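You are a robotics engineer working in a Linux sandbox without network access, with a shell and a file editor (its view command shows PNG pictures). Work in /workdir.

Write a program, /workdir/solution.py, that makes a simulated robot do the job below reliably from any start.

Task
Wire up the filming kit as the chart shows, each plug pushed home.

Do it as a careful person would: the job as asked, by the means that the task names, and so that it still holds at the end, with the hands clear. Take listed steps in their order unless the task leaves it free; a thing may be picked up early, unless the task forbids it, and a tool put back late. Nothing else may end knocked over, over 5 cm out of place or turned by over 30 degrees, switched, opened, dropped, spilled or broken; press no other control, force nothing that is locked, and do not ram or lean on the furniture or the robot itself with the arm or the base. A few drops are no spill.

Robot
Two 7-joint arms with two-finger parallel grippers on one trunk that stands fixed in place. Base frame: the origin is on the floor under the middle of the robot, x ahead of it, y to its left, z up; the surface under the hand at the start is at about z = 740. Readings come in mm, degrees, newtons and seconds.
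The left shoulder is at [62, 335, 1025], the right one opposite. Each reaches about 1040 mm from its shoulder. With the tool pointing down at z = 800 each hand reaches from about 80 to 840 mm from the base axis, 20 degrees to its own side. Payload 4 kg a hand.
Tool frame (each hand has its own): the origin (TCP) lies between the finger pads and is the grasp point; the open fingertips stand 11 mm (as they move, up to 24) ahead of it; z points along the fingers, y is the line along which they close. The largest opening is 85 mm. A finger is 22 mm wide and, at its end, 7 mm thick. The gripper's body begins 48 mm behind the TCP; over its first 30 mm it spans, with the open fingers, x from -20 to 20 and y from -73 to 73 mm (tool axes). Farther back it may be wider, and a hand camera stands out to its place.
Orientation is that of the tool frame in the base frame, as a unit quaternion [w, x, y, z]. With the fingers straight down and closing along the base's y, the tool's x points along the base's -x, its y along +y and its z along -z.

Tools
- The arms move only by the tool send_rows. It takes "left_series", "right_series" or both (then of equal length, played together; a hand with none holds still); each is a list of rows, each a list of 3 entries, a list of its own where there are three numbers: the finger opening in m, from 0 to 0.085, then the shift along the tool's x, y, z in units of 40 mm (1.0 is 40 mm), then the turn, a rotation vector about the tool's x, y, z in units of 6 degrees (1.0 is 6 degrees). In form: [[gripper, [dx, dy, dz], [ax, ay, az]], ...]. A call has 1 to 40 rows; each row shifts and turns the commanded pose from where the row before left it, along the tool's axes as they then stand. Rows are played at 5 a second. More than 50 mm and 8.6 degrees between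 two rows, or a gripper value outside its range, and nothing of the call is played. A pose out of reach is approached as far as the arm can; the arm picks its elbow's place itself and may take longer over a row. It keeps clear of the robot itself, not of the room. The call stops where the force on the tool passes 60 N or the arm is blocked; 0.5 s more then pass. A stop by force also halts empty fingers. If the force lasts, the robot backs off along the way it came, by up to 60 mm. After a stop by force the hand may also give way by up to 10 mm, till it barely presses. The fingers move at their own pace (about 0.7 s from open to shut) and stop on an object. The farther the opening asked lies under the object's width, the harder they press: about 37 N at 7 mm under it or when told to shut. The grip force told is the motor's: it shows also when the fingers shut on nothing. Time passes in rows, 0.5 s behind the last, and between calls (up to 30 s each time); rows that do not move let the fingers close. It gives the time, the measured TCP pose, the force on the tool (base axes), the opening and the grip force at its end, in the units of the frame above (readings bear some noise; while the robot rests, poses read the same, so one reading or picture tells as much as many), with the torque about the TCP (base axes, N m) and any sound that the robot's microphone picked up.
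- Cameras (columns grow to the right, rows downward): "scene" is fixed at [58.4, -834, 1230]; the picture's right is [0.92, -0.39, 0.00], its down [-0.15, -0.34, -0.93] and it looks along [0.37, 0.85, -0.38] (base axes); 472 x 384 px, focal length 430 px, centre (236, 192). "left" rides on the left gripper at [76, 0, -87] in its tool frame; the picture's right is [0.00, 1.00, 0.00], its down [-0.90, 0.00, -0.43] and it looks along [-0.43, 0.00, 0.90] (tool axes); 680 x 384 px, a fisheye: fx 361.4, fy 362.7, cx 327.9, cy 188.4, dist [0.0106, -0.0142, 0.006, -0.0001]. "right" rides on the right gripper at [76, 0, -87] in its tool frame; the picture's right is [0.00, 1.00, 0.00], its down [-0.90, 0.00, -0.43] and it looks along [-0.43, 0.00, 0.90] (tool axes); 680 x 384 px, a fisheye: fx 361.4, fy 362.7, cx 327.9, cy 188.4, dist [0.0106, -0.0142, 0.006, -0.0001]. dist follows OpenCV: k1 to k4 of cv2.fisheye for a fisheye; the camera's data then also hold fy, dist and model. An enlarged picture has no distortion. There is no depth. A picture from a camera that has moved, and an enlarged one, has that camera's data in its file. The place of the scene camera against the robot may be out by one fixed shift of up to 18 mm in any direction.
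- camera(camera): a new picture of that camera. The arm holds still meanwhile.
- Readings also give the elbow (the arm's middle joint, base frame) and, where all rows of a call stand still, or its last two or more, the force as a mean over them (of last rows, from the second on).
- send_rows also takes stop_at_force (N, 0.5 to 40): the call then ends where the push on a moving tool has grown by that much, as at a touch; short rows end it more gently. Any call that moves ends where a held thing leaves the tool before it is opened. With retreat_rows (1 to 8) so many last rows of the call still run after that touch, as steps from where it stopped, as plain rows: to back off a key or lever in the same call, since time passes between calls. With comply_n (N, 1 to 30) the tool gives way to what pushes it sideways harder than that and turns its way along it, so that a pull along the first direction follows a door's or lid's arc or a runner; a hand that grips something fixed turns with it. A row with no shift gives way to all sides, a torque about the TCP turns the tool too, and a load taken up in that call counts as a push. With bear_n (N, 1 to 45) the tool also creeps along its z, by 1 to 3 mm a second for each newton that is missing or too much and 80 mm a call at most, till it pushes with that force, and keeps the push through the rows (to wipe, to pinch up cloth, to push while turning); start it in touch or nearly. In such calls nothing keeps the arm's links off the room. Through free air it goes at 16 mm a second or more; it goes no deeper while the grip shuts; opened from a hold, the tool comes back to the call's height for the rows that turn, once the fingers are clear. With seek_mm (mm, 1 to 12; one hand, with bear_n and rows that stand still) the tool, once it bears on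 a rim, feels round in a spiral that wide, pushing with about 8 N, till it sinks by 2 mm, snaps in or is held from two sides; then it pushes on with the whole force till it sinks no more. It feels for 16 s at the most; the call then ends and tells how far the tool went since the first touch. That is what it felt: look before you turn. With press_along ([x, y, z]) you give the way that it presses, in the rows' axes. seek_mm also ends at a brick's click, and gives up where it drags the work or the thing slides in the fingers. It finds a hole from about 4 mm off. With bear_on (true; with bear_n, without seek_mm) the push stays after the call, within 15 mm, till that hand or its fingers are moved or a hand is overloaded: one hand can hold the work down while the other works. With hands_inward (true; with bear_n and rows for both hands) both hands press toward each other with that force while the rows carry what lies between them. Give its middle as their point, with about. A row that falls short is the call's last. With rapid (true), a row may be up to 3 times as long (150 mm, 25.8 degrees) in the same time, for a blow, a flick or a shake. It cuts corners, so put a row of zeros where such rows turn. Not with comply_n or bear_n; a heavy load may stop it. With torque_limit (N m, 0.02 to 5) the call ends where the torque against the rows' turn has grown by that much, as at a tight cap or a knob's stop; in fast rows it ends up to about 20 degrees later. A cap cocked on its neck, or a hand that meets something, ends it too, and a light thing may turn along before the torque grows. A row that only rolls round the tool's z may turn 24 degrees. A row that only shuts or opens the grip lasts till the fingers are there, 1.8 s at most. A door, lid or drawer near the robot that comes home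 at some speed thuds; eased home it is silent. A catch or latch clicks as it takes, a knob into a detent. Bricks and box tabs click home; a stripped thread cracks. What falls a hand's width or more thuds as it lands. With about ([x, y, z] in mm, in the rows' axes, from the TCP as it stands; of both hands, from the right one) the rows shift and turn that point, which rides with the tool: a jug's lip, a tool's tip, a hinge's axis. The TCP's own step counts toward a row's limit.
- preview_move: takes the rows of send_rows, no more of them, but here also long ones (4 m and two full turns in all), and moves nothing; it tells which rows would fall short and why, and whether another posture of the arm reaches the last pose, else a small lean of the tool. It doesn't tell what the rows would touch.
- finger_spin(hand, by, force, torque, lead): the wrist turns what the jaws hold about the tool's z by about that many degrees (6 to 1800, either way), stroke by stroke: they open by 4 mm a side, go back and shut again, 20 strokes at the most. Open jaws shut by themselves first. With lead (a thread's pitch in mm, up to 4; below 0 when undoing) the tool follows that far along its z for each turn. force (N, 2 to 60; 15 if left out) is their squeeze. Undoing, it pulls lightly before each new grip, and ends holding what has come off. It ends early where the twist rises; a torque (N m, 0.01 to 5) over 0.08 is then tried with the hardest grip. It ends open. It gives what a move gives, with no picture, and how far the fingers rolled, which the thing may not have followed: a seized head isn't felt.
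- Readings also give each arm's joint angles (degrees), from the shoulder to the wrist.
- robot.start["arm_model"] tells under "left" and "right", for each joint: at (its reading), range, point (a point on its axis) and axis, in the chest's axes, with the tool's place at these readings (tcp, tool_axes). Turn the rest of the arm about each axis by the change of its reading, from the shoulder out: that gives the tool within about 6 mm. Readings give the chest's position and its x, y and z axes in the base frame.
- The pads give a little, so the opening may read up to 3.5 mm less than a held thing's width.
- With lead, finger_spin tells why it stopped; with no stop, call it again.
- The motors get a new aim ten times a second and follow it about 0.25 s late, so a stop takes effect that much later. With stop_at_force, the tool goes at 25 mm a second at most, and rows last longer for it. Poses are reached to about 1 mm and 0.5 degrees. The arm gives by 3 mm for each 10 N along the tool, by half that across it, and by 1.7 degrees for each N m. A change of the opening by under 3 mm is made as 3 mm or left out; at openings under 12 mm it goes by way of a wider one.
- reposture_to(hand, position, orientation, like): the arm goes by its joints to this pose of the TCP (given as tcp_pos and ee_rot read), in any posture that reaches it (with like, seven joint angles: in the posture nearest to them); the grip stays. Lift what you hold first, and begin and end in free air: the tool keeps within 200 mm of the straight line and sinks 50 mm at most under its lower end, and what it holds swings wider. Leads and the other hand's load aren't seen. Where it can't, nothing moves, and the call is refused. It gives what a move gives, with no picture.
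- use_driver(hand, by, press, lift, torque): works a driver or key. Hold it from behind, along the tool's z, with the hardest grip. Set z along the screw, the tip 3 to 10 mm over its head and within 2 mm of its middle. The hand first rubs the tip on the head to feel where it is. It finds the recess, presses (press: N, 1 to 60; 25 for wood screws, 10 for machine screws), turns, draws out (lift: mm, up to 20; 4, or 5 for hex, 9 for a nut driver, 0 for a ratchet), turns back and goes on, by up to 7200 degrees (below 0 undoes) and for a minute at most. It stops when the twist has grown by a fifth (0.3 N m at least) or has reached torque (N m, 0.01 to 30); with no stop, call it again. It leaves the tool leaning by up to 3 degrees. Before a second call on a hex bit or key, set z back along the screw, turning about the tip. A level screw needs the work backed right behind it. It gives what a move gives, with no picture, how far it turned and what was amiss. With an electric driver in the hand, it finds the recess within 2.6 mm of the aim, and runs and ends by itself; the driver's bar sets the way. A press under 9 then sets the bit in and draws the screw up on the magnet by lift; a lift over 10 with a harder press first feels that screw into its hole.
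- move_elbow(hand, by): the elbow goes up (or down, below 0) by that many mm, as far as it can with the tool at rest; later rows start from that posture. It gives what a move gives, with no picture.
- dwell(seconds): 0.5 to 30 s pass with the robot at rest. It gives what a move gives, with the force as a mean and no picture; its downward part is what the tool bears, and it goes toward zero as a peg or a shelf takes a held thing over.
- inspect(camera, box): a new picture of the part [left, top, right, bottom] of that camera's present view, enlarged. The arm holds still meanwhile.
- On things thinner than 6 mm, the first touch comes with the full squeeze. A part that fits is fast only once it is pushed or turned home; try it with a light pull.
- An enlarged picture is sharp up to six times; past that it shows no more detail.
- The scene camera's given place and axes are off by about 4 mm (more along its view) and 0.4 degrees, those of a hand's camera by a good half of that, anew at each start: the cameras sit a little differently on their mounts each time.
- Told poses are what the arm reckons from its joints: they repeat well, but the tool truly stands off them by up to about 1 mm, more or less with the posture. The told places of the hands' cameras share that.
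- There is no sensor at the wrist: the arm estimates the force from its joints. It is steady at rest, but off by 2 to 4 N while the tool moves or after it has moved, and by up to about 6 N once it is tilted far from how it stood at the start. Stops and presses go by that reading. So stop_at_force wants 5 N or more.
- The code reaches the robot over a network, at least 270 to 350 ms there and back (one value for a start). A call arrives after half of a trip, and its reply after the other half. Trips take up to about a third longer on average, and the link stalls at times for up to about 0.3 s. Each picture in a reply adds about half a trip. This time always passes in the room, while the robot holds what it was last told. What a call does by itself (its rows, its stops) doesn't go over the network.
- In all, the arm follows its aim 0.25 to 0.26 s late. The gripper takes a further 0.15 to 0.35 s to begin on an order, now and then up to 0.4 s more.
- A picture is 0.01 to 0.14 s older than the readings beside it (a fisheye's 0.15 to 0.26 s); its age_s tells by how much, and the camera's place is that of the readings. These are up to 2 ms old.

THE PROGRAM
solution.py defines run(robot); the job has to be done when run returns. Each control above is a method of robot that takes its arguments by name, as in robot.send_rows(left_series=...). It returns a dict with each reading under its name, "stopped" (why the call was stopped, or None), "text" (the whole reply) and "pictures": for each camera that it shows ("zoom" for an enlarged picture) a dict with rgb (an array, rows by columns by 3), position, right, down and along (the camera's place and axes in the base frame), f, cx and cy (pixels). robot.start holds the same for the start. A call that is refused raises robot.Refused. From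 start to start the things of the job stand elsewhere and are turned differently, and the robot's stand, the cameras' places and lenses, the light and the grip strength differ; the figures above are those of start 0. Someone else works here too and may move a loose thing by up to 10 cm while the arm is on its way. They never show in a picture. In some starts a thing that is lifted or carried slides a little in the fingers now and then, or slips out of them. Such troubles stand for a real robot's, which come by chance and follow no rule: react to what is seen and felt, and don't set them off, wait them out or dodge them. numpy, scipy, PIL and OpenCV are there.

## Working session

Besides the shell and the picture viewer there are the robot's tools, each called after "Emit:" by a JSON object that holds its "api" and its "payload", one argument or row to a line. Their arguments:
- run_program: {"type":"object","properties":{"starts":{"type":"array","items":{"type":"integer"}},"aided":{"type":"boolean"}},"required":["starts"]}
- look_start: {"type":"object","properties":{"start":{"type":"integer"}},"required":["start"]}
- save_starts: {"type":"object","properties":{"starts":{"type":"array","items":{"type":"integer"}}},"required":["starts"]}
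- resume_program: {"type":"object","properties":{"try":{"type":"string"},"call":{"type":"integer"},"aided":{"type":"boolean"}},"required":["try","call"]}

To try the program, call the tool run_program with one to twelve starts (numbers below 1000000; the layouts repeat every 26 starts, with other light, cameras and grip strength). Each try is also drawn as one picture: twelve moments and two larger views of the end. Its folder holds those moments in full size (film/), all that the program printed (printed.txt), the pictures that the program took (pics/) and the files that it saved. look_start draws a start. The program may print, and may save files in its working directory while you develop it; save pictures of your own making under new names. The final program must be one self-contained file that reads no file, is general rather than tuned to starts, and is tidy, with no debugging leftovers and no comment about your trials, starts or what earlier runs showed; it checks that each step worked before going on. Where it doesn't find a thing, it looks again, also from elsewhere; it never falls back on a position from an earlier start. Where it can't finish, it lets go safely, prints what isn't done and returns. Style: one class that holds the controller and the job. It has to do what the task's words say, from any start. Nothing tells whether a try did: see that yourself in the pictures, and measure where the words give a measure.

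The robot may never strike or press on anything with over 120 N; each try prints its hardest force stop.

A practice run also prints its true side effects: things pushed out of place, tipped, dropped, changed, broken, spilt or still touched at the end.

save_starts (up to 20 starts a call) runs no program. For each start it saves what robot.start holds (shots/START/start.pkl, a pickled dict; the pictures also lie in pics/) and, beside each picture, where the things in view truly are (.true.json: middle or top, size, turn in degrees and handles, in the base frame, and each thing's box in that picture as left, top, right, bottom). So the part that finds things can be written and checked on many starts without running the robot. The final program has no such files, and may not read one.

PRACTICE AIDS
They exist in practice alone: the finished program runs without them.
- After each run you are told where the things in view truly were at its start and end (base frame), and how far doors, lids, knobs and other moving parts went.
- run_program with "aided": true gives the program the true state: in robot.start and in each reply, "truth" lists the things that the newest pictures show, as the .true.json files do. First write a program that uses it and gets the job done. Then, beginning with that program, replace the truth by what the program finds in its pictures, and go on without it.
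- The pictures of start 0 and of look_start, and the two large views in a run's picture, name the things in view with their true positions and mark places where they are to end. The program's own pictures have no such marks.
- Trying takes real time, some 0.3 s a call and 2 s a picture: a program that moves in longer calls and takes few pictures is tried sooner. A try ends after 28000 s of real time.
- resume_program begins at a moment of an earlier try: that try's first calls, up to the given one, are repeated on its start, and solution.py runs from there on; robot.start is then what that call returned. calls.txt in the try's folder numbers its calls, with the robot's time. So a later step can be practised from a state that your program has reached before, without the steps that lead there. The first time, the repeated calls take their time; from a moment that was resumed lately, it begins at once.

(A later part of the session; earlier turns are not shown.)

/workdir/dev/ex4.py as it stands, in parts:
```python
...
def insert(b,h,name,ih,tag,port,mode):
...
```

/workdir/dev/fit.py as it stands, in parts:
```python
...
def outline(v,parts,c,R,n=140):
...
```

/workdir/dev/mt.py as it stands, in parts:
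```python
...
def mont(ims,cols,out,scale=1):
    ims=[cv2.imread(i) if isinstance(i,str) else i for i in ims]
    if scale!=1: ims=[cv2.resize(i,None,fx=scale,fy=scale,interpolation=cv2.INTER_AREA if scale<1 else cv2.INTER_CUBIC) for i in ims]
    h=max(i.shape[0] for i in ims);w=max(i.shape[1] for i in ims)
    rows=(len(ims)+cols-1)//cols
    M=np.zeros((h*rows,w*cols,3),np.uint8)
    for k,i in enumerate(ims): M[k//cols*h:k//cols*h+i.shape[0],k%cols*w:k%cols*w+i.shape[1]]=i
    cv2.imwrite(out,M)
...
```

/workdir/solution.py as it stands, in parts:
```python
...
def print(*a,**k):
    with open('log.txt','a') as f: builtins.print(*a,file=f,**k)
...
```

```bash
mkdir -p /workdir/src; cd /workdir; cat > src/a_head.py <<'E'
"""Wire up the filming kit: both plugs of each lead go into the ports that the chart names.

Lengths are in mm and angles in degrees. A pose is a pair (position, rotation matrix) in the base frame.
A plug's own frame has its origin in the middle of its body, x toward its tip and z up.
"""
from itertools import product
from types import SimpleNamespace

import cv2
import numpy as np
from scipy.ndimage import map_coordinates
from scipy.optimize import least_squares
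from scipy.spatial.transform import Rotation

# The kit: its ports from left to right, and the chart.
PORTS = ("LIGHT POWER", "BATTERY LIGHT", "BATTERY SCREEN", "MONITOR POWER", "MONITOR VIDEO",
         "CAMERA VIDEO", "CAMERA MIC", "CAMERA PHONES", "RECEIVER OUT")
CHART = {"yellow": ("CAMERA MIC", "RECEIVER OUT"),
         "red": ("LIGHT POWER", "BATTERY LIGHT"),
         "blue": ("MONITOR VIDEO", "CAMERA VIDEO"),
         "white": ("BATTERY SCREEN", "MONITOR POWER")}
PLUGS = {"yellow": SimpleNamespace(tip=14.0, wide=12.0, thick=12.0, round=True),
         "red": SimpleNamespace(tip=10.0, wide=12.0, thick=12.0, round=True),
         "blue": SimpleNamespace(tip=9.0, wide=21.0, thick=12.0, round=False),
         "white": SimpleNamespace(tip=6.5, wide=14.0, thick=9.0, round=False)}
HALF_BODY = 15.0                    # half the length of a plug's body
PLATE = np.array([28.0, 18.0])      # the light plate round each port
TABLE_Z = 740.0
PORT_Z = TABLE_Z + 50.0
KIT_TOP = TABLE_Z + 210.0

# The robot.
SIDE = {"left": 1, "right": -1}
SHOULDER = np.array([60.0, 335.0, 1025.0])
UPPER_ARM, FOREARM, WRIST_TO_TCP = 420.8, 314.3, 309.5
SWIVEL = 40.0                       # how far the elbow is held out to the side
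FINGER_HEEL = np.array([11.0, 0.0, 24.5])   # lowest corner of the shut fingers, in the tool frame
TILT = 20.0                         # forward lean of the fingers, which keeps the hand off the devices
AHEAD, LEFT, UP = np.eye(3)


# ---------------------------------------------------------------- geometry

def wrap(angle):
    return (angle + 180.0) % 360.0 - 180.0


def turn(axis, angle):
    return Rotation.from_rotvec(np.radians(angle) * np.asarray(axis)).as_matrix()


def turn_between(first, second):
    """The rotation vector from one orientation to another, in the axes of the first."""
    return np.degrees(Rotation.from_matrix(first.T @ second).as_rotvec())


def tool_axes(yaw, tilt):
    """Fingers down and leaning toward the heading `yaw`, with the camera behind them."""
    return turn(UP, yaw) @ turn(LEFT, 180.0 - tilt)


def heading(axes):
    """The heading of a tool or a plug, told by its y axis."""
    return np.degrees(np.arctan2(-axes[0, 1], axes[1, 1]))


def compose(outer, inner):
    return outer[0] + outer[1] @ inner[0], outer[1] @ inner[1]


def invert(pose):
    return -pose[1].T @ pose[0], pose[1].T


def shifted(pose, shift):
    return pose[0] + shift, pose[1]


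def between(first, second, swing):
    """Poses from first to second, a row apart, the heading changing by `swing` on the way."""
    lean = turn_between(first[1], turn(UP, -swing) @ second[1])
    shift = second[0] - first[0]
    count = int(max(1, np.linalg.norm(shift) / 35.0 + 1, (abs(swing) + np.linalg.norm(lean)) / 8.0 + 1))
    return [(first[0] + shift * part, turn(UP, swing * part) @ first[1] @ turn(lean, part))
            for part in np.arange(1, count + 1) / count]


def posture(hand, pose):
    """Joint angles at a pose, with the elbow out and the wrist bent back; None if the arm can't be so."""
    side = SIDE[hand]
    reach = pose[0] - pose[1][:, 2] * WRIST_TO_TCP - SHOULDER * [1, side, 1]
    span = np.linalg.norm(reach)
    if not 262.0 < span < 715.0:
        return None
    along = reach / span
    above = UP - along[2] * along
    above /= np.linalg.norm(above)
    run = (UPPER_ARM ** 2 - FOREARM ** 2 + span ** 2) / (2 * span)
    elbow = run * along + np.sqrt(UPPER_ARM ** 2 - run ** 2) * turn(along, -side * SWIVEL) @ above
    upper, fore = elbow / UPPER_ARM, (reach - elbow) / FOREARM
    hinge = np.cross(upper, fore)
    bend = np.degrees(np.arctan2(np.linalg.norm(hinge), upper @ fore))
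    hinge /= np.linalg.norm(hinge)
    upper_axes, fore_axes = (np.c_[np.cross(hinge, link), hinge, link] for link in (upper, fore))
    top = Rotation.from_matrix(upper_axes).as_euler("ZYZ", degrees=True)
    wrist = Rotation.from_matrix(fore_axes.T @ pose[1] * [-1, -1, 1]).as_euler("ZYZ", degrees=True)
    joints = np.array([-side * top[0], top[1], side * top[2], bend,
                       wrap(side * wrist[0] + 180), -wrist[1], wrap(side * wrist[2] + 180)])
    return joints if abs(joints[4]) < 170 and -113 < joints[5] < -10 and abs(joints[6]) < 165 else None


def hand_hull(opening):
    """Corner points of the fingers, their links, the gripper's body and the camera, in the tool frame."""
    pad = opening / 2 + 8.0
    slabs = ((11, pad, 24.5), (11, pad, -12), (15, pad + 24, -27), (20, 20, -20), (15, 69, -62), (15, 69, -78),
             (38, 40, -75), (45, 45, -200))
    points = [(x * a, y * b, z) for x, y, z in slabs for a, b in product((-1, 1), repeat=2)]
    return np.array(points + list(product((40, 104), (-30, 30), (-125, -68))), float)
E
cat > src/b_vis.py <<'E'


# ---------------------------------------------------------------- pictures

def make_view(picture):
    return SimpleNamespace(rgb=picture["rgb"], eye=np.array(picture["position"], float), focal=picture["f"],
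                           axes=np.array([picture["right"], picture["down"], picture["along"]], float).T,
                           centre=np.array([picture["cx"], picture["cy"]], float))


def project(view, points):
    seen = (np.asarray(points, float) - view.eye) @ view.axes
    return seen[..., :2] / np.maximum(seen[..., 2:], 1e-3) * view.focal + view.centre


def back_project(view, pixels, axis, level):
    """Where the rays of these pixels meet the plane on which coordinate `axis` equals `level`."""
    flat = (np.asarray(pixels, float) - view.centre) / view.focal
    rays = np.concatenate([flat, np.ones_like(flat[..., :1])], -1) @ view.axes.T
    return view.eye + rays * (level - view.eye[axis]) / rays[..., axis:axis + 1]


def find_edges(image, pixels, normals, reach):
    """For each pixel, the steepest drop of the image within `reach` along its normal: (places, drops)."""
    steps = np.arange(-reach, reach, 0.5)
    lines = pixels[:, None] + steps[None, :, None] * normals[:, None]
    profile = map_coordinates(image, [lines[..., 1], lines[..., 0]], order=1, mode="nearest")
    gap = max(2, int(reach / 4))
    drops, steps = profile[:, :-gap] - profile[:, gap:], (steps[:-gap] + steps[gap:]) / 2
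    top = drops.max(1)
    weights = np.maximum(drops - 0.5 * top[:, None], 0) + 1e-9
    weights *= np.abs(steps - steps[drops.argmax(1)][:, None]) <= gap / 2 + 1.5
    return pixels + ((weights * steps).sum(1) / weights.sum(1))[:, None] * normals, top


def fit_outline(views, images, outline, pose, spread, reaches):
    """Fit a thing's pose so that its outline lies on the edges of the images.

    `outline(view, pose)` gives points in the thing's frame and their outward normals in the picture; `spread`
    tells how far it may lie off `pose`, along and about its own axes. Gives the pose and the share that fits.
    """
    def moved(change):
        return compose(pose, (change[:3], turn(change[3:], 1.0)))

    def misses(change):
        place, axes = moved(change)
        return np.concatenate([((project(view, place + points @ axes.T) - edges) * normals).sum(1) / scale
                               for view, scale, points, normals, edges in matches])

    def cost(change):
        miss = misses(change) / (reach / 6)
        return np.r_[np.sign(miss) * np.sqrt(np.log1p(miss ** 2)), 2 * change / np.asarray(spread)]

    change = np.zeros(6)
    for reach in reaches:
        place, axes = moved(change)
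        matches, sought = [], 0
        for view, image in zip(views, images):
            scale = view.focal / np.linalg.norm(place - view.eye)
            points, normals = outline(view, (place, axes))
            edges, drops = find_edges(image, project(view, place + points @ axes.T), normals, max(reach * scale, 3))
            clear = drops > 0.04
            matches.append((view, scale, points[clear], normals[clear], edges[clear]))
            sought += len(points)
        change = least_squares(cost, change, method="lm", max_nfev=200).x
    return moved(change), np.sum(np.abs(misses(change)) < 0.25) / max(sought, 1)


def find_plates(view):
    """The middles of the port plates in a picture: light rectangles of the right size at the ports' height."""
    grey = cv2.GaussianBlur(cv2.cvtColor(view.rgb, cv2.COLOR_RGB2GRAY), (0, 0), 0.6)
    found = []
    for level in (60, 75, 90, 110, 135, 160):
        for contour in cv2.findContours((grey > level).astype(np.uint8), cv2.RETR_LIST, cv2.CHAIN_APPROX_NONE)[0]:
            pixels = contour[:, 0].astype(float)
            cut = pixels.min() < 1 or np.any(pixels.max(0) > np.array(grey.shape[::-1]) - 2)
            if cut or len(pixels) < 24 or cv2.contourArea(contour, True) > 0:
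                continue
            face = back_project(view, pixels.mean(0), 2, PORT_Z)[0]
            if face < view.eye[0] + 40:
                continue
            rim = back_project(view, pixels, 0, face)[:, 1:]
            size = np.ptp(rim, axis=0)
            if np.all(np.abs(size / PLATE - 1) < 0.22) and cv2.contourArea(np.float32(rim)) > 0.83 * size.prod():
                found.append(np.r_[face, rim.min(0) + size / 2])
    return found


def merge(points, radius):
    """One point for each cluster of points."""
    merged = []
    while points:
        near = [np.linalg.norm(point - points[0]) < radius for point in points]
        merged.append(np.median([point for point, close in zip(points, near) if close], axis=0))
        points = [point for point, close in zip(points, near) if not close]
    return merged


def fit_plate(views, middle):
    """The middle of a port's plate, and the share of its rim that fits."""
    def rim(view, pose):
        points, outward = [], []
        for sign, (this, other) in product((-1, 1), ((0, 1), (1, 0))):
            for along in np.linspace(-1, 1, 20) * (PLATE[other] / 2 - 3):
                outward.append(sign * (LEFT, UP)[this])
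                points.append(outward[-1] * PLATE[this] / 2 + along * (LEFT, UP)[other])
        points = np.array(points)
        tangents = project(view, pose[0] + points + np.cross(AHEAD, outward)) - project(view, pose[0] + points)
        normals = tangents[:, ::-1] * [1, -1]
        return points, normals / np.linalg.norm(normals, axis=1)[:, None]

    images = [cv2.GaussianBlur(np.float32(cv2.cvtColor(view.rgb, cv2.COLOR_RGB2GRAY)) / 255, (0, 0), 1.0)
              for view in views]
    pose, share = fit_outline(views, images, rim, (middle, np.eye(3)), (8, 8, 8, 0.3, 0.3, 0.3), (4, 2.5, 1.2, 0.6))
    return pose[0], share


def plug_solids(colour):
    """Points whose convex hulls are a plug's body, its strain relief and the room that its cable may take."""
    def ring(along, radius):
        angles = np.arange(24) * np.pi / 12
        return np.c_[np.full(24, along), radius * np.cos(angles), radius * np.sin(angles)]

    kind = PLUGS[colour]
    if kind.round:
        radius = kind.wide / 2 - 0.05
        body = np.vstack([ring(HALF_BODY, radius), ring(0.8 - HALF_BODY, radius), ring(-HALF_BODY, radius - 0.8)])
    else:
        ball = np.array(list(product(range(3), repeat=3))[1:], float)
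        corner = [HALF_BODY, kind.wide / 2, kind.thick / 2] + 1.5 * (ball / np.linalg.norm(ball, axis=1)[:, None] - 1)
        body = np.vstack([corner * signs for signs in product((-1, 1), repeat=3)])
    return body, np.vstack([ring(-15, 3.75), ring(-25, 3.0)]), np.vstack([ring(-25, 2.6), ring(-45, 4.5)])


def fit_plug(views, colour, pose, spread, gripped=False):
    """A plug's pose from its silhouette, and the share of the silhouette that fits."""
    solids = plug_solids(colour)

    def silhouette(view, pose):
        scale = view.focal / np.linalg.norm(pose[0] - view.eye)
        pixels = [np.float32(project(view, pose[0] + solid @ pose[1].T)) for solid in solids]
        hulls = [cv2.convexHull(part, returnPoints=False)[:, 0] for part in pixels]
        points, normals = [], []
        for part in (0, 1):
            loop = np.r_[hulls[part], hulls[part][0]]
            sides = np.diff(pixels[part][loop], axis=0)
            lengths = np.linalg.norm(sides, axis=1) + 1e-9
            runs = np.r_[0, np.cumsum(lengths)]
            for run in np.arange(0.3 * scale, runs[-1], 0.7 * scale):
                side = np.searchsorted(runs, run) - 1
                share = (run - runs[side]) / lengths[side]
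                pixel = pixels[part][loop[side]] + share * sides[side]
                point = solids[part][loop[side]] * (1 - share) + solids[part][loop[side + 1]] * share
                normal = sides[side, ::-1] * [1, -1] / lengths[side]
                covered = any(cv2.pointPolygonTest(pixels[other][hulls[other]], pixel.tolist(), True) > -0.5 * scale
                              for other in range(3) if other != part)
                in_pads = gripped and part == 0 and abs(normal[0]) > 0.7 and abs(point[0]) < HALF_BODY - 2
                if not (covered or in_pads):
                    points.append(point)
                    normals.append(normal)
        return np.reshape(points, (-1, 3)), np.reshape(normals, (-1, 2))

    def tint(view):
        red, green, blue = np.moveaxis(cv2.GaussianBlur(np.float32(view.rgb), (0, 0), 1.0), -1, 0)
        return {"red": (red - np.maximum(green, blue)) / (red + 25),
                "yellow": (np.minimum(red, 1.3 * green) - blue) / (red + 25),
                "blue": (blue - red) / (blue + 25),
                "white": red / 255}[colour]

    return fit_outline(views, [tint(view) for view in views], silhouette, pose, spread, (4, 2.5, 1.5, 0.8, 0.5))


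def map_table(view, low, high, level, bare):
    """A plan of the table between two corners, a pixel a mm, telling where each lead's colour shows.

    `bare` is the box (low and high corner) in which the table's own colour is sampled.
    """
    low, high = np.floor(low), np.ceil(high)
    xs, ys = np.meshgrid(np.arange(low[0], high[0]), np.arange(low[1], high[1]), indexing="ij")
    pixels = np.float32(project(view, np.dstack([xs, ys, np.full_like(xs, level)])))
    blur = max(0.5, 0.4 * view.focal / (view.eye[2] - level))
    plan = cv2.remap(cv2.GaussianBlur(np.float32(view.rgb), (0, 0), blur), pixels, None, cv2.INTER_LINEAR) + 1
    lit = plan.max(2) > 50
    sample = lit & (xs > bare[0][0]) & (xs < bare[1][0]) & (ys > bare[0][1]) & (ys < bare[1][1])
    red, green, blue = np.moveaxis(plan / np.median(plan[sample if sample.sum() > 200 else ...].reshape(-1, 3), 0), -1, 0)
    table = lit & (np.abs(red / blue - 1) < 0.13) & (np.abs(green / blue - 1) < 0.1) & (green > 0.5)
    shade = (cv2.GaussianBlur(green * table, (0, 0), 18) + 0.02) / (cv2.GaussianBlur(np.float32(table), (0, 0), 18) + 0.02)
    leads = {"red": (green < 0.62 * red) & (blue > 0.6 * green) & (red > 0.35),
             "yellow": (blue < 0.55 * red) & (blue < 0.6 * green) & (green > 0.62 * red) & (red > 0.45),
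             "blue": (red < 0.7 * blue) & (blue > 0.3),
             "white": (green > 1.1 * shade) & (blue > 1.02 * shade) & (red > 1.04 * blue) & (red < 1.4 * blue)}
    return SimpleNamespace(low=low, leads=leads, table=table & ~leads["white"], seen=plan.max(2) > 1.5)


def look_up(plan, layer, points):
    """A layer of a plan at base-frame points; 0 off the plan."""
    cells = np.moveaxis(np.asarray(points)[..., :2] - plan.low, -1, 0)
    return map_coordinates(layer, cells.reshape(2, -1), order=1).reshape(cells.shape[1:])


def find_plugs(plan, colour):
    """The plugs of one colour on a plan, best first: a body of the right size with a cable at one end."""
    kind, own = PLUGS[colour], plan.leads[colour]
    others = np.any([mask for name, mask in plan.leads.items() if name != colour], axis=0)
    others = cv2.dilate(np.uint8(others), np.ones((3, 3))) > 0
    shown = cv2.GaussianBlur(np.float32(np.where(own, 1.0, 0.5 * others)), (0, 0), 0.8)
    cells = np.argwhere(cv2.blur(shown * (cv2.blur(np.float32(own), (15, 15)) > 0.15), (7, 7)) > 0.6)
    cells = cells[cells.sum(1) % 2 == 0] + plan.low
    edge = kind.wide / 2
    features = ((1.0, product(np.linspace(-12, 12, 7), (2 - edge, 0, edge - 2))),
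                (0.6, product((-19, -23, -27), (0,))),
                (-0.5, product((-9, 0, 9), (-edge - 4.5, edge + 4.5))),
                (-0.4, product((-24, -29), (-7.5, 7.5))),
                (-0.6, product((19, 23, 27) if colour != "white" else (26, 29), (-2, 0, 2))))
    features = [(weight, np.array(list(spots), float)) for weight, spots in features]
    yaws = np.arange(-180, 180, 7.5)
    scores = np.zeros((len(cells), len(yaws)))
    for index, yaw in enumerate(yaws if len(cells) else ()):
        axes = turn(UP, yaw)[:2, :2]
        for weight, spots in features:
            scores[:, index] += weight * look_up(plan, shown, cells[:, None] + spots @ axes.T).mean(1) / 1.6
    plugs = []
    while scores.size and scores.max() > 0.62:
        cell, index = np.unravel_index(scores.argmax(), scores.shape)
        place = np.r_[cells[cell], TABLE_Z + kind.thick / 2]
        plugs.append(SimpleNamespace(colour=colour, pose=(place, turn(UP, yaws[index])), score=scores.max()))
        apart = (cells - cells[cell]) @ plugs[-1].pose[1][:2, :2]
        scores[(np.abs(apart[:, 0]) < 24) & (np.abs(apart[:, 1]) < edge + 3)] = 0
    return plugs
E
cat > dev/t6.py <<'E'
import pickle,sys,glob,re,time
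exec(open('src/a_head.py').read()+open('src/b_vis.py').read())
sys.path.insert(0,'dev'); from mt import mont
np.set_printoptions(precision=1,suppress=True,linewidth=200)
COL=dict(red=(0,0,255),yellow=(0,220,255),blue=(255,80,0),white=(255,255,255))
def draw(plan):
    im=np.zeros(plan.table.shape+(3,),np.uint8); im[plan.table]=70
    for k,m in plan.leads.items(): im[m]=COL[k]
    return im[::-1,::-1]
ims=[];S=[];E=[]
for d in sorted(glob.glob('runs/008_start*'))+sorted(glob.glob('runs/007*')):
    face,y0=[float(a) for a in re.search(r'FACE (\S+) (\S+)',open(d+'/log.txt').read() if glob.glob(d+'/log.txt') else open(d+'/printed.txt').read()).groups()]
    row=[]
    for h,sg in SIDE.items():
        r=pickle.load(open(f'{d}/overw_{h}.pkl','rb')); v=make_view(r['pictures']['zoom']); t0=time.time()
        ys=sorted((y0-sg*80,y0+sg*600))
        plan=map_table(v,(face-310,ys[0]),(face,ys[1]),745,((face-280,y0-500),(face-40,y0+500)))
        row.append(draw(plan))
        for c in PLUGS:
            T=[t for t in r['truth'] if t['name']==c+' plug']; used=set()
            for p in find_plugs(plan,c):
                cs=[np.array(t['centre'])+turn(UP,t['yaw']+90)[:,0]*(10-PLUGS[c].tip)/2 for t in T]
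                i=int(np.argmin([np.linalg.norm(a-p.pose[0]) for a in cs])); e=p.pose[0]-cs[i]; ey=wrap(heading(p.pose[1])-T[i]['yaw']-90); used.add(i)
                if np.linalg.norm(e)>7 or abs(ey)>12 or p.score<0.8: print(d,h,c,p.pose[0],round(p.score,2),e,ey)
                else: S.append(p.score)
            for i,t in enumerate(T):
                if i not in used and ys[0]+30<t['centre'][1]<ys[1]-30: print('MISS',d,h,t)
    ims.append(np.hstack(row))
print(np.percentile(S,[0,10,50])*100,time.time()-t0)
mont(ims,2,'v/a.png',0.5)
E
python3 dev/t6.py
```

```text
runs/008_start0 left yellow [194. 376. 746.] 0.93 [-207.8  592.     0. ] 5.0
runs/008_start0 left yellow [194. 338. 746.] 0.74 [-207.8  554.     0. ] -160.0
runs/008_start0 left yellow [194. 284. 746.] 0.72 [-207.8  500.     0. ] -175.0
runs/008_start0 left yellow [196. 222. 746.] 0.7 [-205.8  438.     0. ] -10.0
runs/008_start0 right yellow [191. -35. 746.] 1.0 [-210.8  181.     0. ] 5.0
runs/008_start0 right yellow [191. -87. 746.] 0.91 [-210.8  129.     0. ] -175.0
runs/008_start0 right yellow [195. -59. 746.] 0.71 [-206.8  157.     0. ] -167.5
runs/008_start0 right yellow [ 410. -456.  746.] 0.68 [ -50.8 -233.     0. ] -113.0
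runs/008_start0 right yellow [ 380. -428.  746.] 0.64 [ -21.8 -212.     0. ] 42.5
runs/008_start0 right yellow [ 400. -238.  746.] 0.63 [ -1.8 -22.    0. ] -175.0
runs/008_start0 right yellow [ 459. -245.  746.] 0.63 [ -1.8 -22.    0. ] -173.0
runs/008_start0 right red [ 306. -282.  746.] 0.67 [ 11. -19.   0.] 173.0
runs/008_start0 right red [ 438. -416.  746.] 0.63 [ 143. -153.    0.] -22.0
runs/008_start11 left yellow [293. 481. 746.] 0.85 [-237.5  541.9    0. ] 7.5
runs/008_start11 left yellow [293. 421. 746.] 0.84 [-237.5  481.9    0. ] -157.5
runs/008_start11 left yellow [291. 343. 746.] 0.79 [-239.5  403.9    0. ] 30.0
runs/008_start11 left yellow [535. -49. 746.] 0.75 [ 4.5 11.9  0. ] -7.5
runs/008_start11 left yellow [289. 445. 746.] 0.68 [-241.5  505.9    0. ] 172.5
runs/008_start11 left yellow [529. -73. 746.] 0.66 [ -1.5 -12.1   0. ] -180.0
runs/008_start11 left red [337. -49. 746.] 0.71 [ 6. 14.  0.] -12.5
runs/008_start11 left red [328. -72. 746.] 0.64 [-3. -9.  0.] 167.5
runs/008_start11 right yellow [525. -79. 746.] 0.71 [ -5.5 -18.1   0. ] -172.5
runs/008_start11 right yellow [583. -95. 746.] 0.71 [ -5.5 -19.1   0. ] -172.5
runs/008_start11 right red [381. -93. 746.] 0.68 [-10. -20.   0.] 175.0
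runs/008_start11 right red [ 296. -210.  746.] 0.65 [ -35. -147.    0.] 10.0
runs/008_start11 right red [ 292. -264.  746.] 0.64 [ -39. -201.    0.] -177.5
runs/008_start11 right red [325. -83. 746.] 0.63 [ -6. -20.   0.] -170.0
runs/008_start12 left yellow [197. 578. 746.] 0.99 [-251.1  682.7    0. ] -32.0
runs/008_start12 left yellow [200. 537. 746.] 0.8 [-248.1  641.7    0. ] 155.5
runs/008_start12 left yellow [196. 503. 746.] 0.8 [-252.1  607.7    0. ] 148.0
runs/008_start12 right yellow [192. 165. 746.] 0.69 [-205.1  300.7    0. ] -32.0
runs/008_start12 right yellow [192. 137. 746.] 0.68 [-205.1  272.7    0. ] 148.0
runs/008_start12 right yellow [ 458. -125.  746.] 0.68 [  9.9 -20.3   0. ] -174.5
runs/008_start12 right yellow [ 468. -251.  746.] 0.66 [  70.9 -115.3    0. ] -17.0
runs/008_start12 right red [293. -38. 746.] 0.65 [ -9. -22.   0.] 175.0
runs/008_start12 right red [237. -28. 746.] 0.62 [ -6. -23.   0.] -170.0
runs/008_start12 right blue [392. 161. 746.] 0.78 [ 1.7 -7.6  0. ] 3.5
runs/008_start15 left yellow [244. 575. 746.] 0.97 [-155.5  545.9    0. ] -15.0
runs/008_start15 left yellow [244. 537. 746.] 0.94 [-155.5  507.9    0. ] 165.0
runs/008_start15 left yellow [463.  24. 746.] 0.65 [  6.5 -21.1   0. ] -180.0
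runs/008_start15 right yellow [244. 149. 746.] 0.8 [-155.5  119.9    0. ] 165.0
runs/008_start15 right yellow [244. 173. 746.] 0.74 [-155.5  143.9    0. ] -15.0
runs/008_start15 right yellow [461.  16. 746.] 0.63 [  4.5 -29.1   0. ] 172.5
runs/008_start15 right red [310.  99. 746.] 0.68 [ -8. -25.   0.] 174.5
runs/008_start15 right red [367.  80. 746.] 0.66 [ -9. -27.   0.] 174.5
runs/008_start17 left yellow [240. 576. 746.] 0.91 [-211.  551.    0.] -1.0
runs/008_start17 left yellow [239. 413. 746.] 0.89 [-212.  388.    0.] 179.0
runs/008_start17 left yellow [243. 515. 746.] 0.76 [-208.  490.    0.] -173.5
runs/008_start17 left yellow [242. 540. 746.] 0.74 [-209.  515.    0.] -166.0
runs/008_start17 left yellow [239. 485. 746.] 0.7 [-212.  460.    0.] 179.0
runs/008_start17 left yellow [241. 437. 746.] 0.67 [-210.  412.    0.] -1.0
runs/008_start17 left red [374.  40. 746.] 0.71 [ -6. -28.   0.] 175.5
runs/008_start17 left white [362.  136.  744.5] 0.99 [-5.1 -5.3  0.5] -2.0
runs/008_start17 left white [302.  134.  744.5] 0.99 [-5.1 -5.3  0.5] -2.0
runs/008_start17 right yellow [240. 166. 746.] 0.98 [-211.  141.    0.] -1.0
runs/008_start17 right yellow [240. 142. 746.] 0.92 [-211.  117.    0.] 179.0
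runs/008_start17 right yellow [239.  51. 746.] 0.74 [-212.   26.    0.] -1.0
runs/008_start17 right yellow [506.   4. 746.] 0.71 [ -5. -22.   0.] 171.5
runs/008_start17 right yellow [240.  26. 746.] 0.71 [-211.    1.    0.] 179.0
runs/008_start17 right yellow [451.   3. 746.] 0.7 [ -0. -22.   0.] -173.5
runs/008_start17 right red [374.  44. 746.] 0.68 [ -6. -24.   0.] 175.5
runs/008_start17 right red [317.  49. 746.] 0.65 [ -3. -22.   0.] -169.5
runs/008_start19 left yellow [294. 474. 746.] 0.85 [-191.5  530.9    0. ] 14.0
runs/008_start19 left yellow [489. -53. 746.] 0.77 [3.5 3.9 0. ] -8.5
runs/008_start19 left yellow [294. 240. 746.] 0.75 [-191.5  296.9    0. ] -166.0
runs/008_start19 left yellow [296. 416. 746.] 0.73 [-189.5  472.9    0. ] -158.5
runs/008_start19 left yellow [297. 445. 746.] 0.7 [-188.5  501.9    0. ] -158.5
runs/008_start19 left yellow [297. 311. 746.] 0.69 [-188.5  367.9    0. ] -1.0
runs/008_start19 left yellow [483. -77. 746.] 0.69 [ -2.5 -20.1   0. ] -173.5
runs/008_start19 left yellow [290. 356. 746.] 0.68 [-195.5  412.9    0. ] 21.5
runs/008_start19 left yellow [291. 331. 746.] 0.67 [-194.5  387.9    0. ] -173.5
runs/008_start19 left yellow [290. 382. 746.] 0.64 [-195.5  438.9    0. ] 21.5
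runs/008_start19 left yellow [296. 264. 746.] 0.64 [-189.5  320.9    0. ] 6.5
runs/008_start19 left white [441.   -7.  744.5] 0.97 [-0.4 -7.3  0.5] 4.0
runs/008_start19 right yellow [294.  70. 746.] 0.94 [-191.5  126.9    0. ] 14.0
runs/008_start19 right yellow [294.  38. 746.] 0.76 [-191.5   94.9    0. ] -166.0
runs/008_start19 right yellow [542. -92. 746.] 0.7 [ -2.5 -21.1   0. ] -173.5
runs/008_start19 right yellow [483. -79. 746.] 0.64 [ -2.5 -22.1   0. ] -173.5
runs/008_start19 right red [ 416. -182.  746.] 0.64 [ -4. -22.   0.] -171.5
runs/008_start2 left yellow [294. 484. 746.] 0.95 [-169.3  525.     0. ] -10.0
runs/008_start2 left yellow [294. 436. 746.] 0.93 [-169.3  477.     0. ] 170.0
runs/008_start2 left yellow [294. 318. 746.] 0.71 [-169.3  359.     0. ] 170.0
runs/008_start2 left yellow [290. 460. 746.] 0.69 [-173.3  501.     0. ] 162.5
runs/008_start2 left yellow [294. 342. 746.] 0.67 [-169.3  383.     0. ] -10.0
runs/008_start2 left yellow [524. -56. 746.] 0.66 [  1.7 -26.    0. ] 177.5
runs/008_start2 left blue [493.  99. 746.] 0.88 [-4.7 -5.6  0. ] 0.5
runs/008_start2 right yellow [295.  73. 746.] 0.95 [-168.3  114.     0. ] -10.0
runs/008_start2 right yellow [524. -22. 746.] 0.94 [1.7 8.  0. ] -2.5
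runs/008_start2 right yellow [295.  49. 746.] 0.72 [-168.3   90.     0. ] 170.0
runs/008_start2 right yellow [526. -46. 746.] 0.7 [  3.7 -16.    0. ] 177.5
runs/008_start2 right yellow [ 495. -223.  746.] 0.66 [  31.7 -182.     0. ] 80.0
runs/008_start2 right yellow [ 578. -178.  746.] 0.62 [  55.7 -148.     0. ] 162.5
runs/008_start2 right red [ 493. -235.  746.] 0.94 [1. 8. 0.] 2.0
runs/008_start2 right red [ 553. -237.  746.] 0.87 [0. 8. 0.] 2.0
runs/008_start2 right red [ 551. -261.  746.] 0.68 [ -2. -16.   0.] 174.5
runs/008_start2 right red [ 495. -259.  746.] 0.66 [  3. -16.   0.] -170.5
runs/008_start2 right white [450.   36.  744.5] 0.96 [1.  7.5 0.5] -4.5
runs/008_start25 left yellow [343. 379. 746.] 0.92 [-155.9  582.7    0. ] 33.0
runs/008_start25 left yellow [343. 231. 746.] 0.82 [-155.9  434.7    0. ] -139.5
runs/008_start25 left yellow [344. 354. 746.] 0.79 [-154.9  557.7    0. ] -132.0
runs/008_start25 left yellow [340. 332. 746.] 0.69 [-158.9  535.7    0. ] -154.5
runs/008_start25 left yellow [341. 255. 746.] 0.65 [-157.9  458.7    0. ] 40.5
runs/008_start25 left yellow [341. 305. 746.] 0.63 [-157.9  508.7    0. ] -147.0
runs/008_start25 left red [ 473. -157.  746.] 0.69 [  2. -23.   0.] -176.5
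runs/008_start25 left red [ 530. -154.  746.] 0.64 [ -2. -24.   0.] 176.0
runs/008_start25 right yellow [343. -25. 746.] 0.8 [-155.9  178.7    0. ] 48.0
runs/008_start25 right yellow [ 552. -230.  746.] 0.74 [3.1 6.7 0. ] 3.0
runs/008_start25 right red [ 532. -148.  746.] 0.69 [  0. -18.   0.] 176.0
runs/008_start25 right red [ 475. -153.  746.] 0.69 [  4. -19.   0.] -176.5
runs/008_start25 right white [449.  -17.  744.5] 0.63 [ 6.9 17.5  0.5] -172.5
runs/008_start3 left yellow [193. 378. 746.] 0.91 [-196.   529.7    0. ] 31.0
runs/008_start3 left yellow [195. 344. 746.] 0.78 [-194.   495.7    0. ] -141.5
runs/008_start3 left yellow [196. 309. 746.] 0.66 [-193.   460.7    0. ] -141.5
runs/008_start3 left yellow [ 379. -172.  746.] 0.62 [-10.  -20.3   0. ] -179.0
runs/008_start3 left yellow [189. 292. 746.] 0.62 [-200.   443.7    0. ] -156.5
runs/008_start3 left red [ 319. -146.  746.] 0.65 [ 11. -22.   0.] 170.5
runs/008_start3 right yellow [193. -24. 746.] 0.72 [-196.   127.7    0. ] 31.0
runs/008_start3 right yellow [ 380. -173.  746.] 0.7 [ -9.  -21.3   0. ] -171.5
runs/008_start3 right yellow [ 422. -201.  746.] 0.64 [-16.7 -18.4   0. ] 174.0
runs/008_start3 right red [ 318. -145.  746.] 0.65 [ 10. -21.   0.] 170.5
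runs/008_start3 right blue [453. -22. 746.] 0.79 [0.9 6.5 0. ] 152.0
runs/008_start6 left yellow [192. 480. 746.] 0.96 [-179.3  536.9    0. ] 21.0
runs/008_start6 left yellow [190. 316. 746.] 0.76 [-181.3  372.9    0. ] -159.0
runs/008_start6 left yellow [191. 399. 746.] 0.75 [-180.3  455.9    0. ] -159.0
runs/008_start6 left yellow [190. 436. 746.] 0.75 [-181.3  492.9    0. ] -174.0
runs/008_start6 left yellow [190. 344. 746.] 0.72 [-181.3  400.9    0. ] 21.0
runs/008_start6 left yellow [361. -73. 746.] 0.69 [-10.3 -16.1   0. ] 178.5
runs/008_start6 left blue [288.  88. 746.] 0.92 [-2.1 -7.5  0. ] -1.0
runs/008_start6 right yellow [363. -75. 746.] 0.7 [ -8.3 -18.1   0. ] -174.0
runs/008_start6 right yellow [419. -97. 746.] 0.65 [ -9.3 -19.1   0. ] -175.0
runs/008_start6 right red [ 387. -235.  746.] 0.69 [ -6. -19.   0.] 175.5
runs/008_start6 right red [ 331. -231.  746.] 0.65 [ -1. -19.   0.] -169.5
runs/008_start6 right white [359.   45.  744.5] 0.95 [-4.3  5.6  0.5] 2.5
runs/008_start7 left yellow [192. 481. 746.] 0.89 [-194.3  671.     0. ] -9.0
runs/008_start7 left yellow [191. 442. 746.] 0.79 [-195.3  632.     0. ] 163.5
runs/008_start7 left yellow [195. 416. 746.] 0.7 [-191.3  606.     0. ] 178.5
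runs/008_start7 left yellow [191. 350. 746.] 0.7 [-195.3  540.     0. ] -1.5
runs/008_start7 left yellow [192. 317. 746.] 0.68 [-194.3  507.     0. ] 171.0
runs/008_start7 left red [321.  -8. 746.] 0.67 [ -1. -21.   0.] 171.0
runs/008_start7 left red [262. -17. 746.] 0.64 [  0. -21.   0.] 171.0
runs/008_start7 right yellow [194.  77. 746.] 0.65 [-192.3  267.     0. ] -9.0
runs/008_start7 right red [324.  -7. 746.] 0.69 [  2. -20.   0.] 171.0
runs/008_start7 right red [265. -18. 746.] 0.64 [  3. -22.   0.] 171.0
runs/008_start7 right white [248.   85.  744.5] 0.68 [-1.6  7.7  0.5] -176.5
runs/008_start7 right white [258.   63.  744.5] 0.66 [  8.4 -14.3   0.5] 18.5
runs/008_start9 left yellow [291. 516. 746.] 0.9 [-237.2  515.6    0. ] -36.0
runs/008_start9 left yellow [291. 486. 746.] 0.81 [-237.2  485.6    0. ] 144.0
runs/008_start9 left yellow [543. -22. 746.] 0.64 [ 14.8 -22.4   0. ] -178.5
runs/008_start9 right yellow [491. -50. 746.] 0.68 [ 11.8 -14.4   0. ] -178.5
runs/008_start9 right yellow [541. -12. 746.] 0.64 [ 12.8 -12.4   0. ] -171.0
runs/008_start9 right red [ 432. -151.  746.] 0.65 [-11. -20.   0.] -173.0
runs/008_start9 right red [ 476. -191.  746.] 0.64 [-22. -37.   0.] 172.0
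runs/007_start1 left yellow [344. 526. 746.] 0.94 [-180.  595.    0.] 1.0
runs/007_start1 left yellow [344. 376. 746.] 0.86 [-180.  445.    0.] -6.5
runs/007_start1 left yellow [346. 464. 746.] 0.81 [-178.  533.    0.] -164.0
runs/007_start1 left yellow [344. 436. 746.] 0.67 [-180.  505.    0.] -179.0
runs/007_start1 left yellow [341. 493. 746.] 0.67 [-183.  562.    0.] 166.0
runs/007_start1 right yellow [523. -93. 746.] 0.62 [ -1. -24.   0.] -171.5
runs/007_start1 right red [389. -71. 746.] 0.64 [ -5. -23.   0.] -169.0
runs/007_start1 right red [448. -82. 746.] 0.64 [ -5. -23.   0.] -169.0
runs/007_start4 left yellow [195. 429. 746.] 0.96 [-223.9  601.8    0. ] -28.0
runs/007_start4 left yellow [196. 362. 746.] 0.85 [-222.9  534.8    0. ] 152.0
runs/007_start4 left yellow [194. 388. 746.] 0.72 [-224.9  560.8    0. ] 137.0
runs/007_start4 right yellow [190.  22. 746.] 0.76 [-175.9  223.8    0. ] -28.0
runs/007_start4 right yellow [190.  -2. 746.] 0.7 [-175.9  199.8    0. ] 152.0
runs/007_start4 right yellow [ 466. -390.  746.] 0.63 [ 100.1 -188.2    0. ] 144.5
runs/007_start4 right red [ 223. -207.  746.] 0.68 [-14. -21.   0.] 174.5
runs/007_start4 right red [ 281. -225.  746.] 0.68 [-14. -22.   0.] 174.5
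runs/007_start4 right red [ 191. -309.  746.] 0.65 [ -46. -123.    0.] 174.5
runs/007_start4 right blue [443.  17. 746.] 0.77 [-13.7 -12.6   0. ] -21.5
[82.5 89.8 97.4] 0.2011117935180664
```

View /workdir/v/a.png

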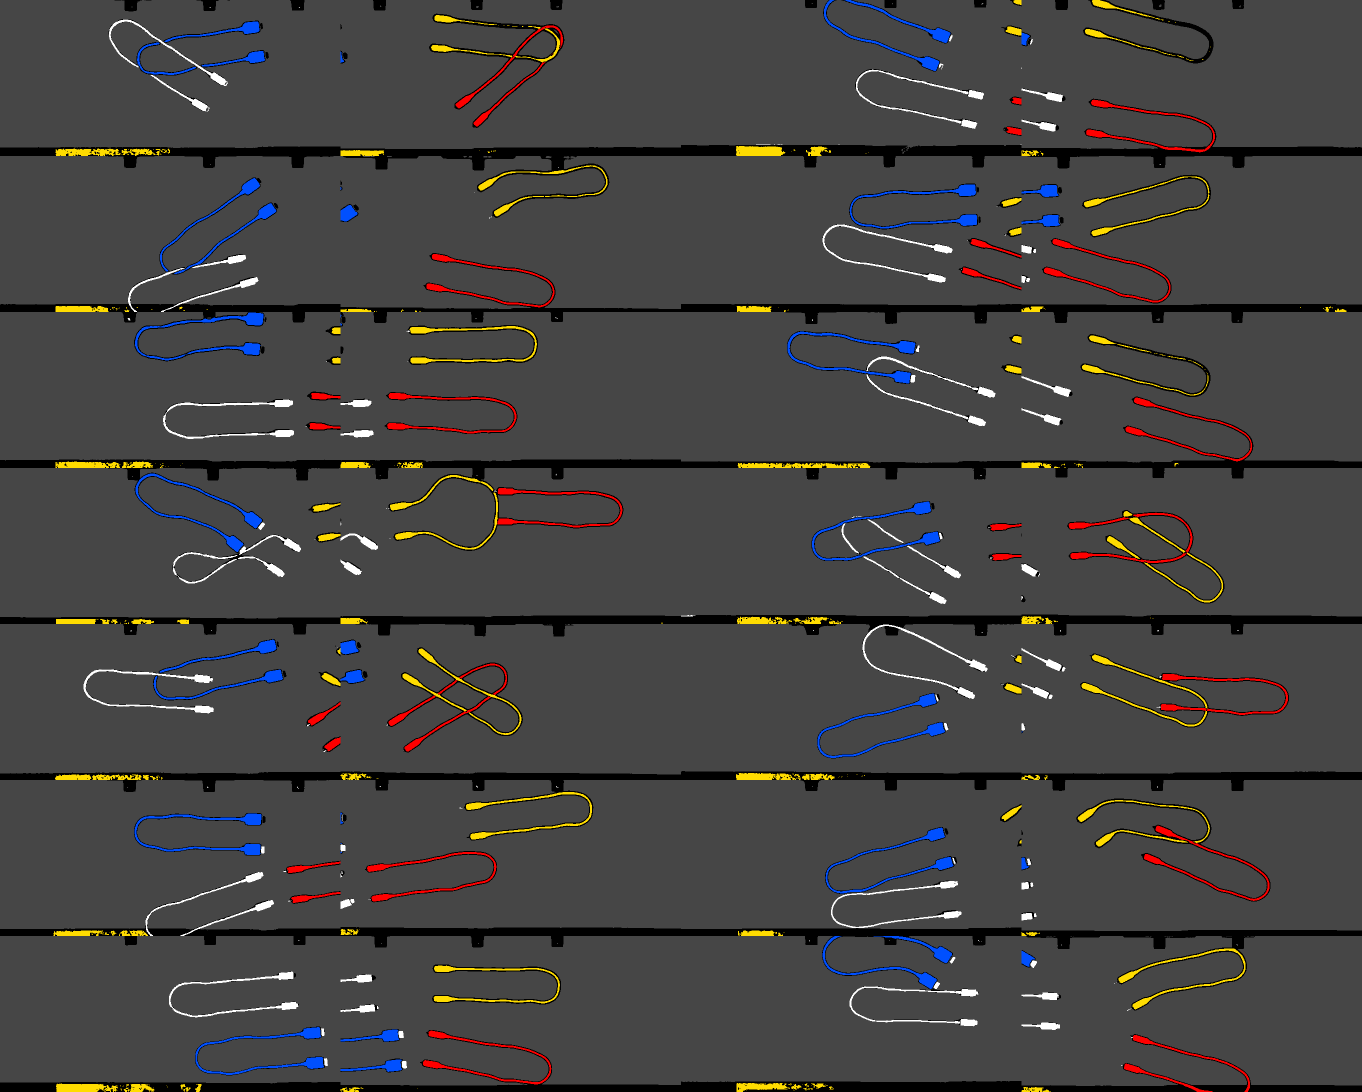

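```bash
cd /workdir; python3 - <<'E'
s=open('src/b_vis.py').read()
s=s.replace('''(blue < 0.55 * red) & (blue < 0.6 * green) & (green > 0.62 * red) & (red > 0.45)''','''(blue < 0.66 * red) & (blue < 0.7 * green) & (green > 0.62 * red) & (red > 0.45)''')
s=s.replace("scores.max() > 0.62","scores.max() > 0.7").replace("scores[(np.abs(apart[:, 0]) < 24) & (np.abs(apart[:, 1]) < edge + 3)] = 0","scores[(np.abs(apart[:, 0] + 10) < 34) & (np.abs(apart[:, 1]) < edge + 3)] = 0")
open('src/b_vis.py','w').write(s)
s=open('dev/t6.py').read().replace("face-310","face-296").replace("np.linalg.norm(e)>7","np.linalg.norm(e)>10").replace("print(d,h,c,p.pose[0]","(abs(p.pose[0][1]-y0)<30 or (p.pose[0][1]-y0)*sg>0) and print(d,h,c,p.pose[0]").replace("ys[0]+30<t['centre'][1]<ys[1]-30","(t['centre'][1]-y0)*sg>-30")
open('dev/t6.py','w').write(s)
E
python3 dev/t6.py | tail -20
cat > dev/t7.py <<'E'
import pickle,sys,glob,re,time
exec(open('src/a_head.py').read()+open('src/b_vis.py').read())
np.set_printoptions(precision=2,suppress=True,linewidth=200)
for n in PLUGS:
  out=[]
  for f in sorted(glob.glob(f'runs/008_start*/hover_{n}.pkl')):
    r=pickle.load(open(f,'rb')); v=make_view(r['pictures']['zoom'])
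    t=min([t for t in r['truth'] if t['name']==n+' plug'],key=lambda t:t['centre'][0]); c=np.array(t['centre'])+turn(UP,t['yaw']+90)[:,0]*(10-PLUGS[n].tip)/2
    t0=time.time()
    plan=map_table(v,c[:2]-70,c[:2]+70,746,(c[:2]-70,c[:2]+70)); P=find_plugs(plan,n)
    if not P: print('none',f); continue
    p=min(P,key=lambda p:np.linalg.norm(p.pose[0]-c))
    a,sh=fit_plug([v],n,p.pose,(5,5,0.5,0.5,0.5,10)); b,sh2=fit_plug([v],n,a,(15,5,15,0.5,0.5,10))
    out.append(np.r_[p.score,(a[0]-c)@a[1],wrap(heading(a[1])-t['yaw']-90),sh,(b[0]-a[0])@a[1],sh2,time.time()-t0])
  print(n,len(out)); print(np.mean(out,0)); print(np.std(out,0)); print(np.min(out,0))
E
python3 dev/t7.py
```

```text
runs/008_start0 right yellow [ 381. -429.  746.] 0.71 [ -20.8 -213.     0. ] 42.5
runs/008_start0 right yellow [ 414. -456.  746.] 0.7 [ -46.8 -233.     0. ] -105.5
runs/008_start11 left yellow [298. 482. 746.] 0.71 [-232.5  542.9    0. ] 15.0
runs/008_start11 left yellow [298. 240. 746.] 0.7 [-232.5  300.9    0. ] -165.0
runs/008_start12 right yellow [ 467. -250.  746.] 0.72 [  69.9 -114.3    0. ] 148.0
runs/008_start17 right yellow [ 501. -199.  746.] 0.7 [ -10. -225.    0.] 149.0
runs/008_start2 right yellow [ 492. -222.  746.] 0.71 [  28.7 -181.     0. ] 80.0
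runs/008_start2 right yellow [ 583. -133.  746.] 0.7 [  60.7 -103.     0. ] -175.0
runs/008_start25 right yellow [ 552. -230.  746.] 0.78 [3.1 6.7 0. ] -4.5
runs/007_start4 right yellow [ 467. -385.  746.] 0.71 [ 101.1 -183.2    0. ] 152.0
[81.2 89.8 97.5] 0.22612428665161133
yellow 11
[ 0.99 -0.3   0.93  0.53  0.01  0.94 -0.94  0.01  1.2   0.97  0.1 ]
[0.02 1.46 1.5  0.63 0.38 0.13 1.42 0.05 1.82 0.02 0.01]
[ 0.94 -2.69 -0.8  -0.9  -0.6   0.55 -4.8  -0.03 -1.5   0.93  0.09]
red 12
[ 0.98 -0.41  0.68  0.33 -0.2   0.95 -0.64 -0.    0.78  0.96  0.1 ]
[0.02 1.99 1.73 0.6  0.39 0.09 1.15 0.01 1.45 0.02 0.01]
[ 0.93 -3.69 -2.   -0.74 -0.78  0.64 -4.16 -0.03 -0.38  0.93  0.09]
blue 11
[ 0.97  1.72  0.12 -1.21 -0.11  0.95  0.38  0.02 -0.48  1.    0.11]
[0.04 1.92 1.35 0.85 0.24 0.14 0.76 0.06 0.91 0.   0.02]
[ 0.89 -1.2  -1.73 -2.93 -0.54  0.51 -0.12 -0.   -3.2   0.99  0.1 ]
none runs/008_start9/hover_white.pkl
white 11
[ 0.94  2.01  0.2  -0.06 -0.03  0.77  0.62  0.01 -0.97  0.83  0.11]
[0.02 2.51 1.38 0.53 0.32 0.09 0.78 0.06 0.96 0.1  0.01]
[ 0.9  -2.37 -2.3  -0.88 -0.59  0.59 -0.18 -0.02 -3.21  0.62  0.1 ]
```

```bash
cd /workdir; python3 - <<'E'
import pickle,sys,glob
exec(open('src/a_head.py').read()+open('src/b_vis.py').read())
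sys.path.insert(0,'dev'); from mt import mont
ims=[]
for s in(9,25,0,15):
    r=pickle.load(open(f'runs/008_start{s}/hover_white.pkl','rb')); v=make_view(r['pictures']['zoom'])
    t=min([t for t in r['truth'] if t['name']=='white plug'],key=lambda t:t['centre'][0]); c=np.array(t['centre'])
    u,w=project(v,c).astype(int); print(v.rgb[w-5:w+5,u-5:u+5].mean((0,1)),v.rgb[w-5:w+5,u+120:u+130].mean((0,1)),v.rgb[w-5:w+5,u-130:u-120].mean((0,1)))
    ims.append(v.rgb[:,:,::-1])
mont(ims,4,'v/a.png',0.5)
E
```

```text
[254.67 254.68 244.15] [159.68 167.35 161.19] [182.04 190.37 186.3 ]
[254.57 254.57 254.59] [175.26 194.35 200.2 ] [188.13 211.39 217.47]
[224.38 205.   178.2 ] [143.81 144.24 138.84] [148.46 148.73 142.17]
[228.71 244.23 243.42] [136.65 164.79 179.04] [154.4  185.25 203.68]
```

View /workdir/v/a.png

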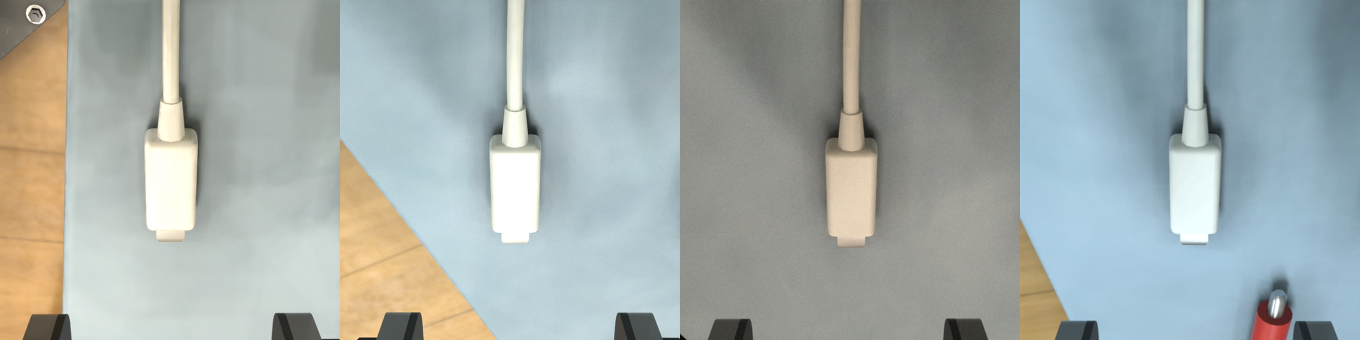

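Emit:
{"api": "run_program", "payload": {
  "starts": [3,15],
  "aided": true
}}

```text
start 3: the program ran to its end; ended at 631 s after 309 calls; force stops 0; side effects: none; picture: runs/009_start3/film.png
truly, at the start (base frame, mm): red lead middle [356.0, -254.0, 744.0]; red plug middle [257.0, -157.0, 746.0], turned 35.0 degrees; red plug middle [308.0, -124.0, 746.0], turned 32.0 degrees; white lead middle [369.0, 236.0, 743.0]; white plug middle [329.0, 103.0, 744.0], turned 176.0 degrees; white plug middle [390.0, 104.0, 745.0], turned 174.0 degrees; blue lead middle [394.0, 98.0, 743.0]; blue plug middle [394.0, -41.0, 746.0], turned -167.0 degrees; blue plug middle [452.0, -28.0, 746.0], turned -167.0 degrees; yellow lead middle [344.0, -283.0, 745.0]; yellow plug middle [390.0, -150.0, 746.0], turned -31.0 degrees; yellow plug middle [440.0, -181.0, 746.0], turned -39.0 degrees
truly, at the end (base frame, mm): red lead middle [375.0, 157.0, 760.0]; red plug middle [485.0, 115.0, 790.0], turned 90.0 degrees; red plug middle [485.0, 245.0, 790.0], turned -90.0 degrees; white lead middle [352.0, 89.0, 747.0]; white plug middle [291.0, 55.0, 748.0], turned 0.0 degrees; white plug middle [377.0, -51.0, 746.0], turned 173.0 degrees; blue lead middle [400.0, -119.0, 765.0]; blue plug middle [484.0, -130.0, 790.0], turned -90.0 degrees; blue plug middle [480.0, -237.0, 790.0], turned -98.0 degrees; yellow lead middle [351.0, -367.0, 764.0]; yellow plug middle [481.0, -290.0, 789.0], turned -91.0 degrees; yellow plug middle [481.0, -450.0, 789.0], turned -91.0 degrees
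24.  -26.  -14.] None [-1.2, -1.1, 0.0]
622 Setback: the right arm did not get there.
631 Not done: no plug is home in BATTERY SCREEN, MONITOR POWER.

start 15: the program ran to its end; ended at 636 s after 311 calls; force stops 0; side effects: none; picture: runs/009_start15/film.png
truly, at the start (base frame, mm): red lead middle [307.0, -14.0, 743.0]; red plug middle [318.0, 124.0, 746.0], turned -17.0 degrees; red plug middle [376.0, 107.0, 746.0], turned -17.0 degrees; white lead middle [365.0, 320.0, 743.0]; white plug middle [307.0, 195.0, 744.0], turned 168.0 degrees; white plug middle [365.0, 183.0, 744.0], turned 168.0 degrees; blue lead middle [444.0, 263.0, 743.0]; blue plug middle [421.0, 127.0, 746.0], turned -177.0 degrees; blue plug middle [481.0, 130.0, 746.0], turned -177.0 degrees; yellow lead middle [463.0, -94.0, 743.0]; yellow plug middle [399.0, 31.0, 746.0], turned 15.0 degrees; yellow plug middle [456.0, 47.0, 746.0], turned 15.0 degrees
truly, at the end (base frame, mm): red lead middle [405.0, 382.0, 764.0]; red plug middle [535.0, 445.0, 789.0], turned -90.0 degrees; red plug middle [535.0, 315.0, 790.0], turned -90.0 degrees; white lead middle [402.0, 196.0, 766.0]; white plug middle [530.0, 140.0, 790.0], turned -91.0 degrees; white plug middle [533.0, 255.0, 790.0], turned -90.0 degrees; blue lead middle [481.0, -36.0, 747.0]; blue plug middle [357.0, 69.0, 746.0], turned 104.0 degrees; blue plug middle [402.0, -223.0, 755.0], turned -88.0 degrees; yellow lead middle [440.0, -197.0, 762.0]; yellow plug middle [531.0, -91.0, 789.0], turned -89.0 degrees; yellow plug middle [537.0, -250.0, 790.0], turned -90.0 degrees
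0.2 1.9 0. ] [-28.   3.   9.]  
629   gap BATTERY LIGHT 0.57 z68 T[535. 315. 790.] 0 90
636 Not done: no plug is home in MONITOR VIDEO, CAMERA VIDEO.
```

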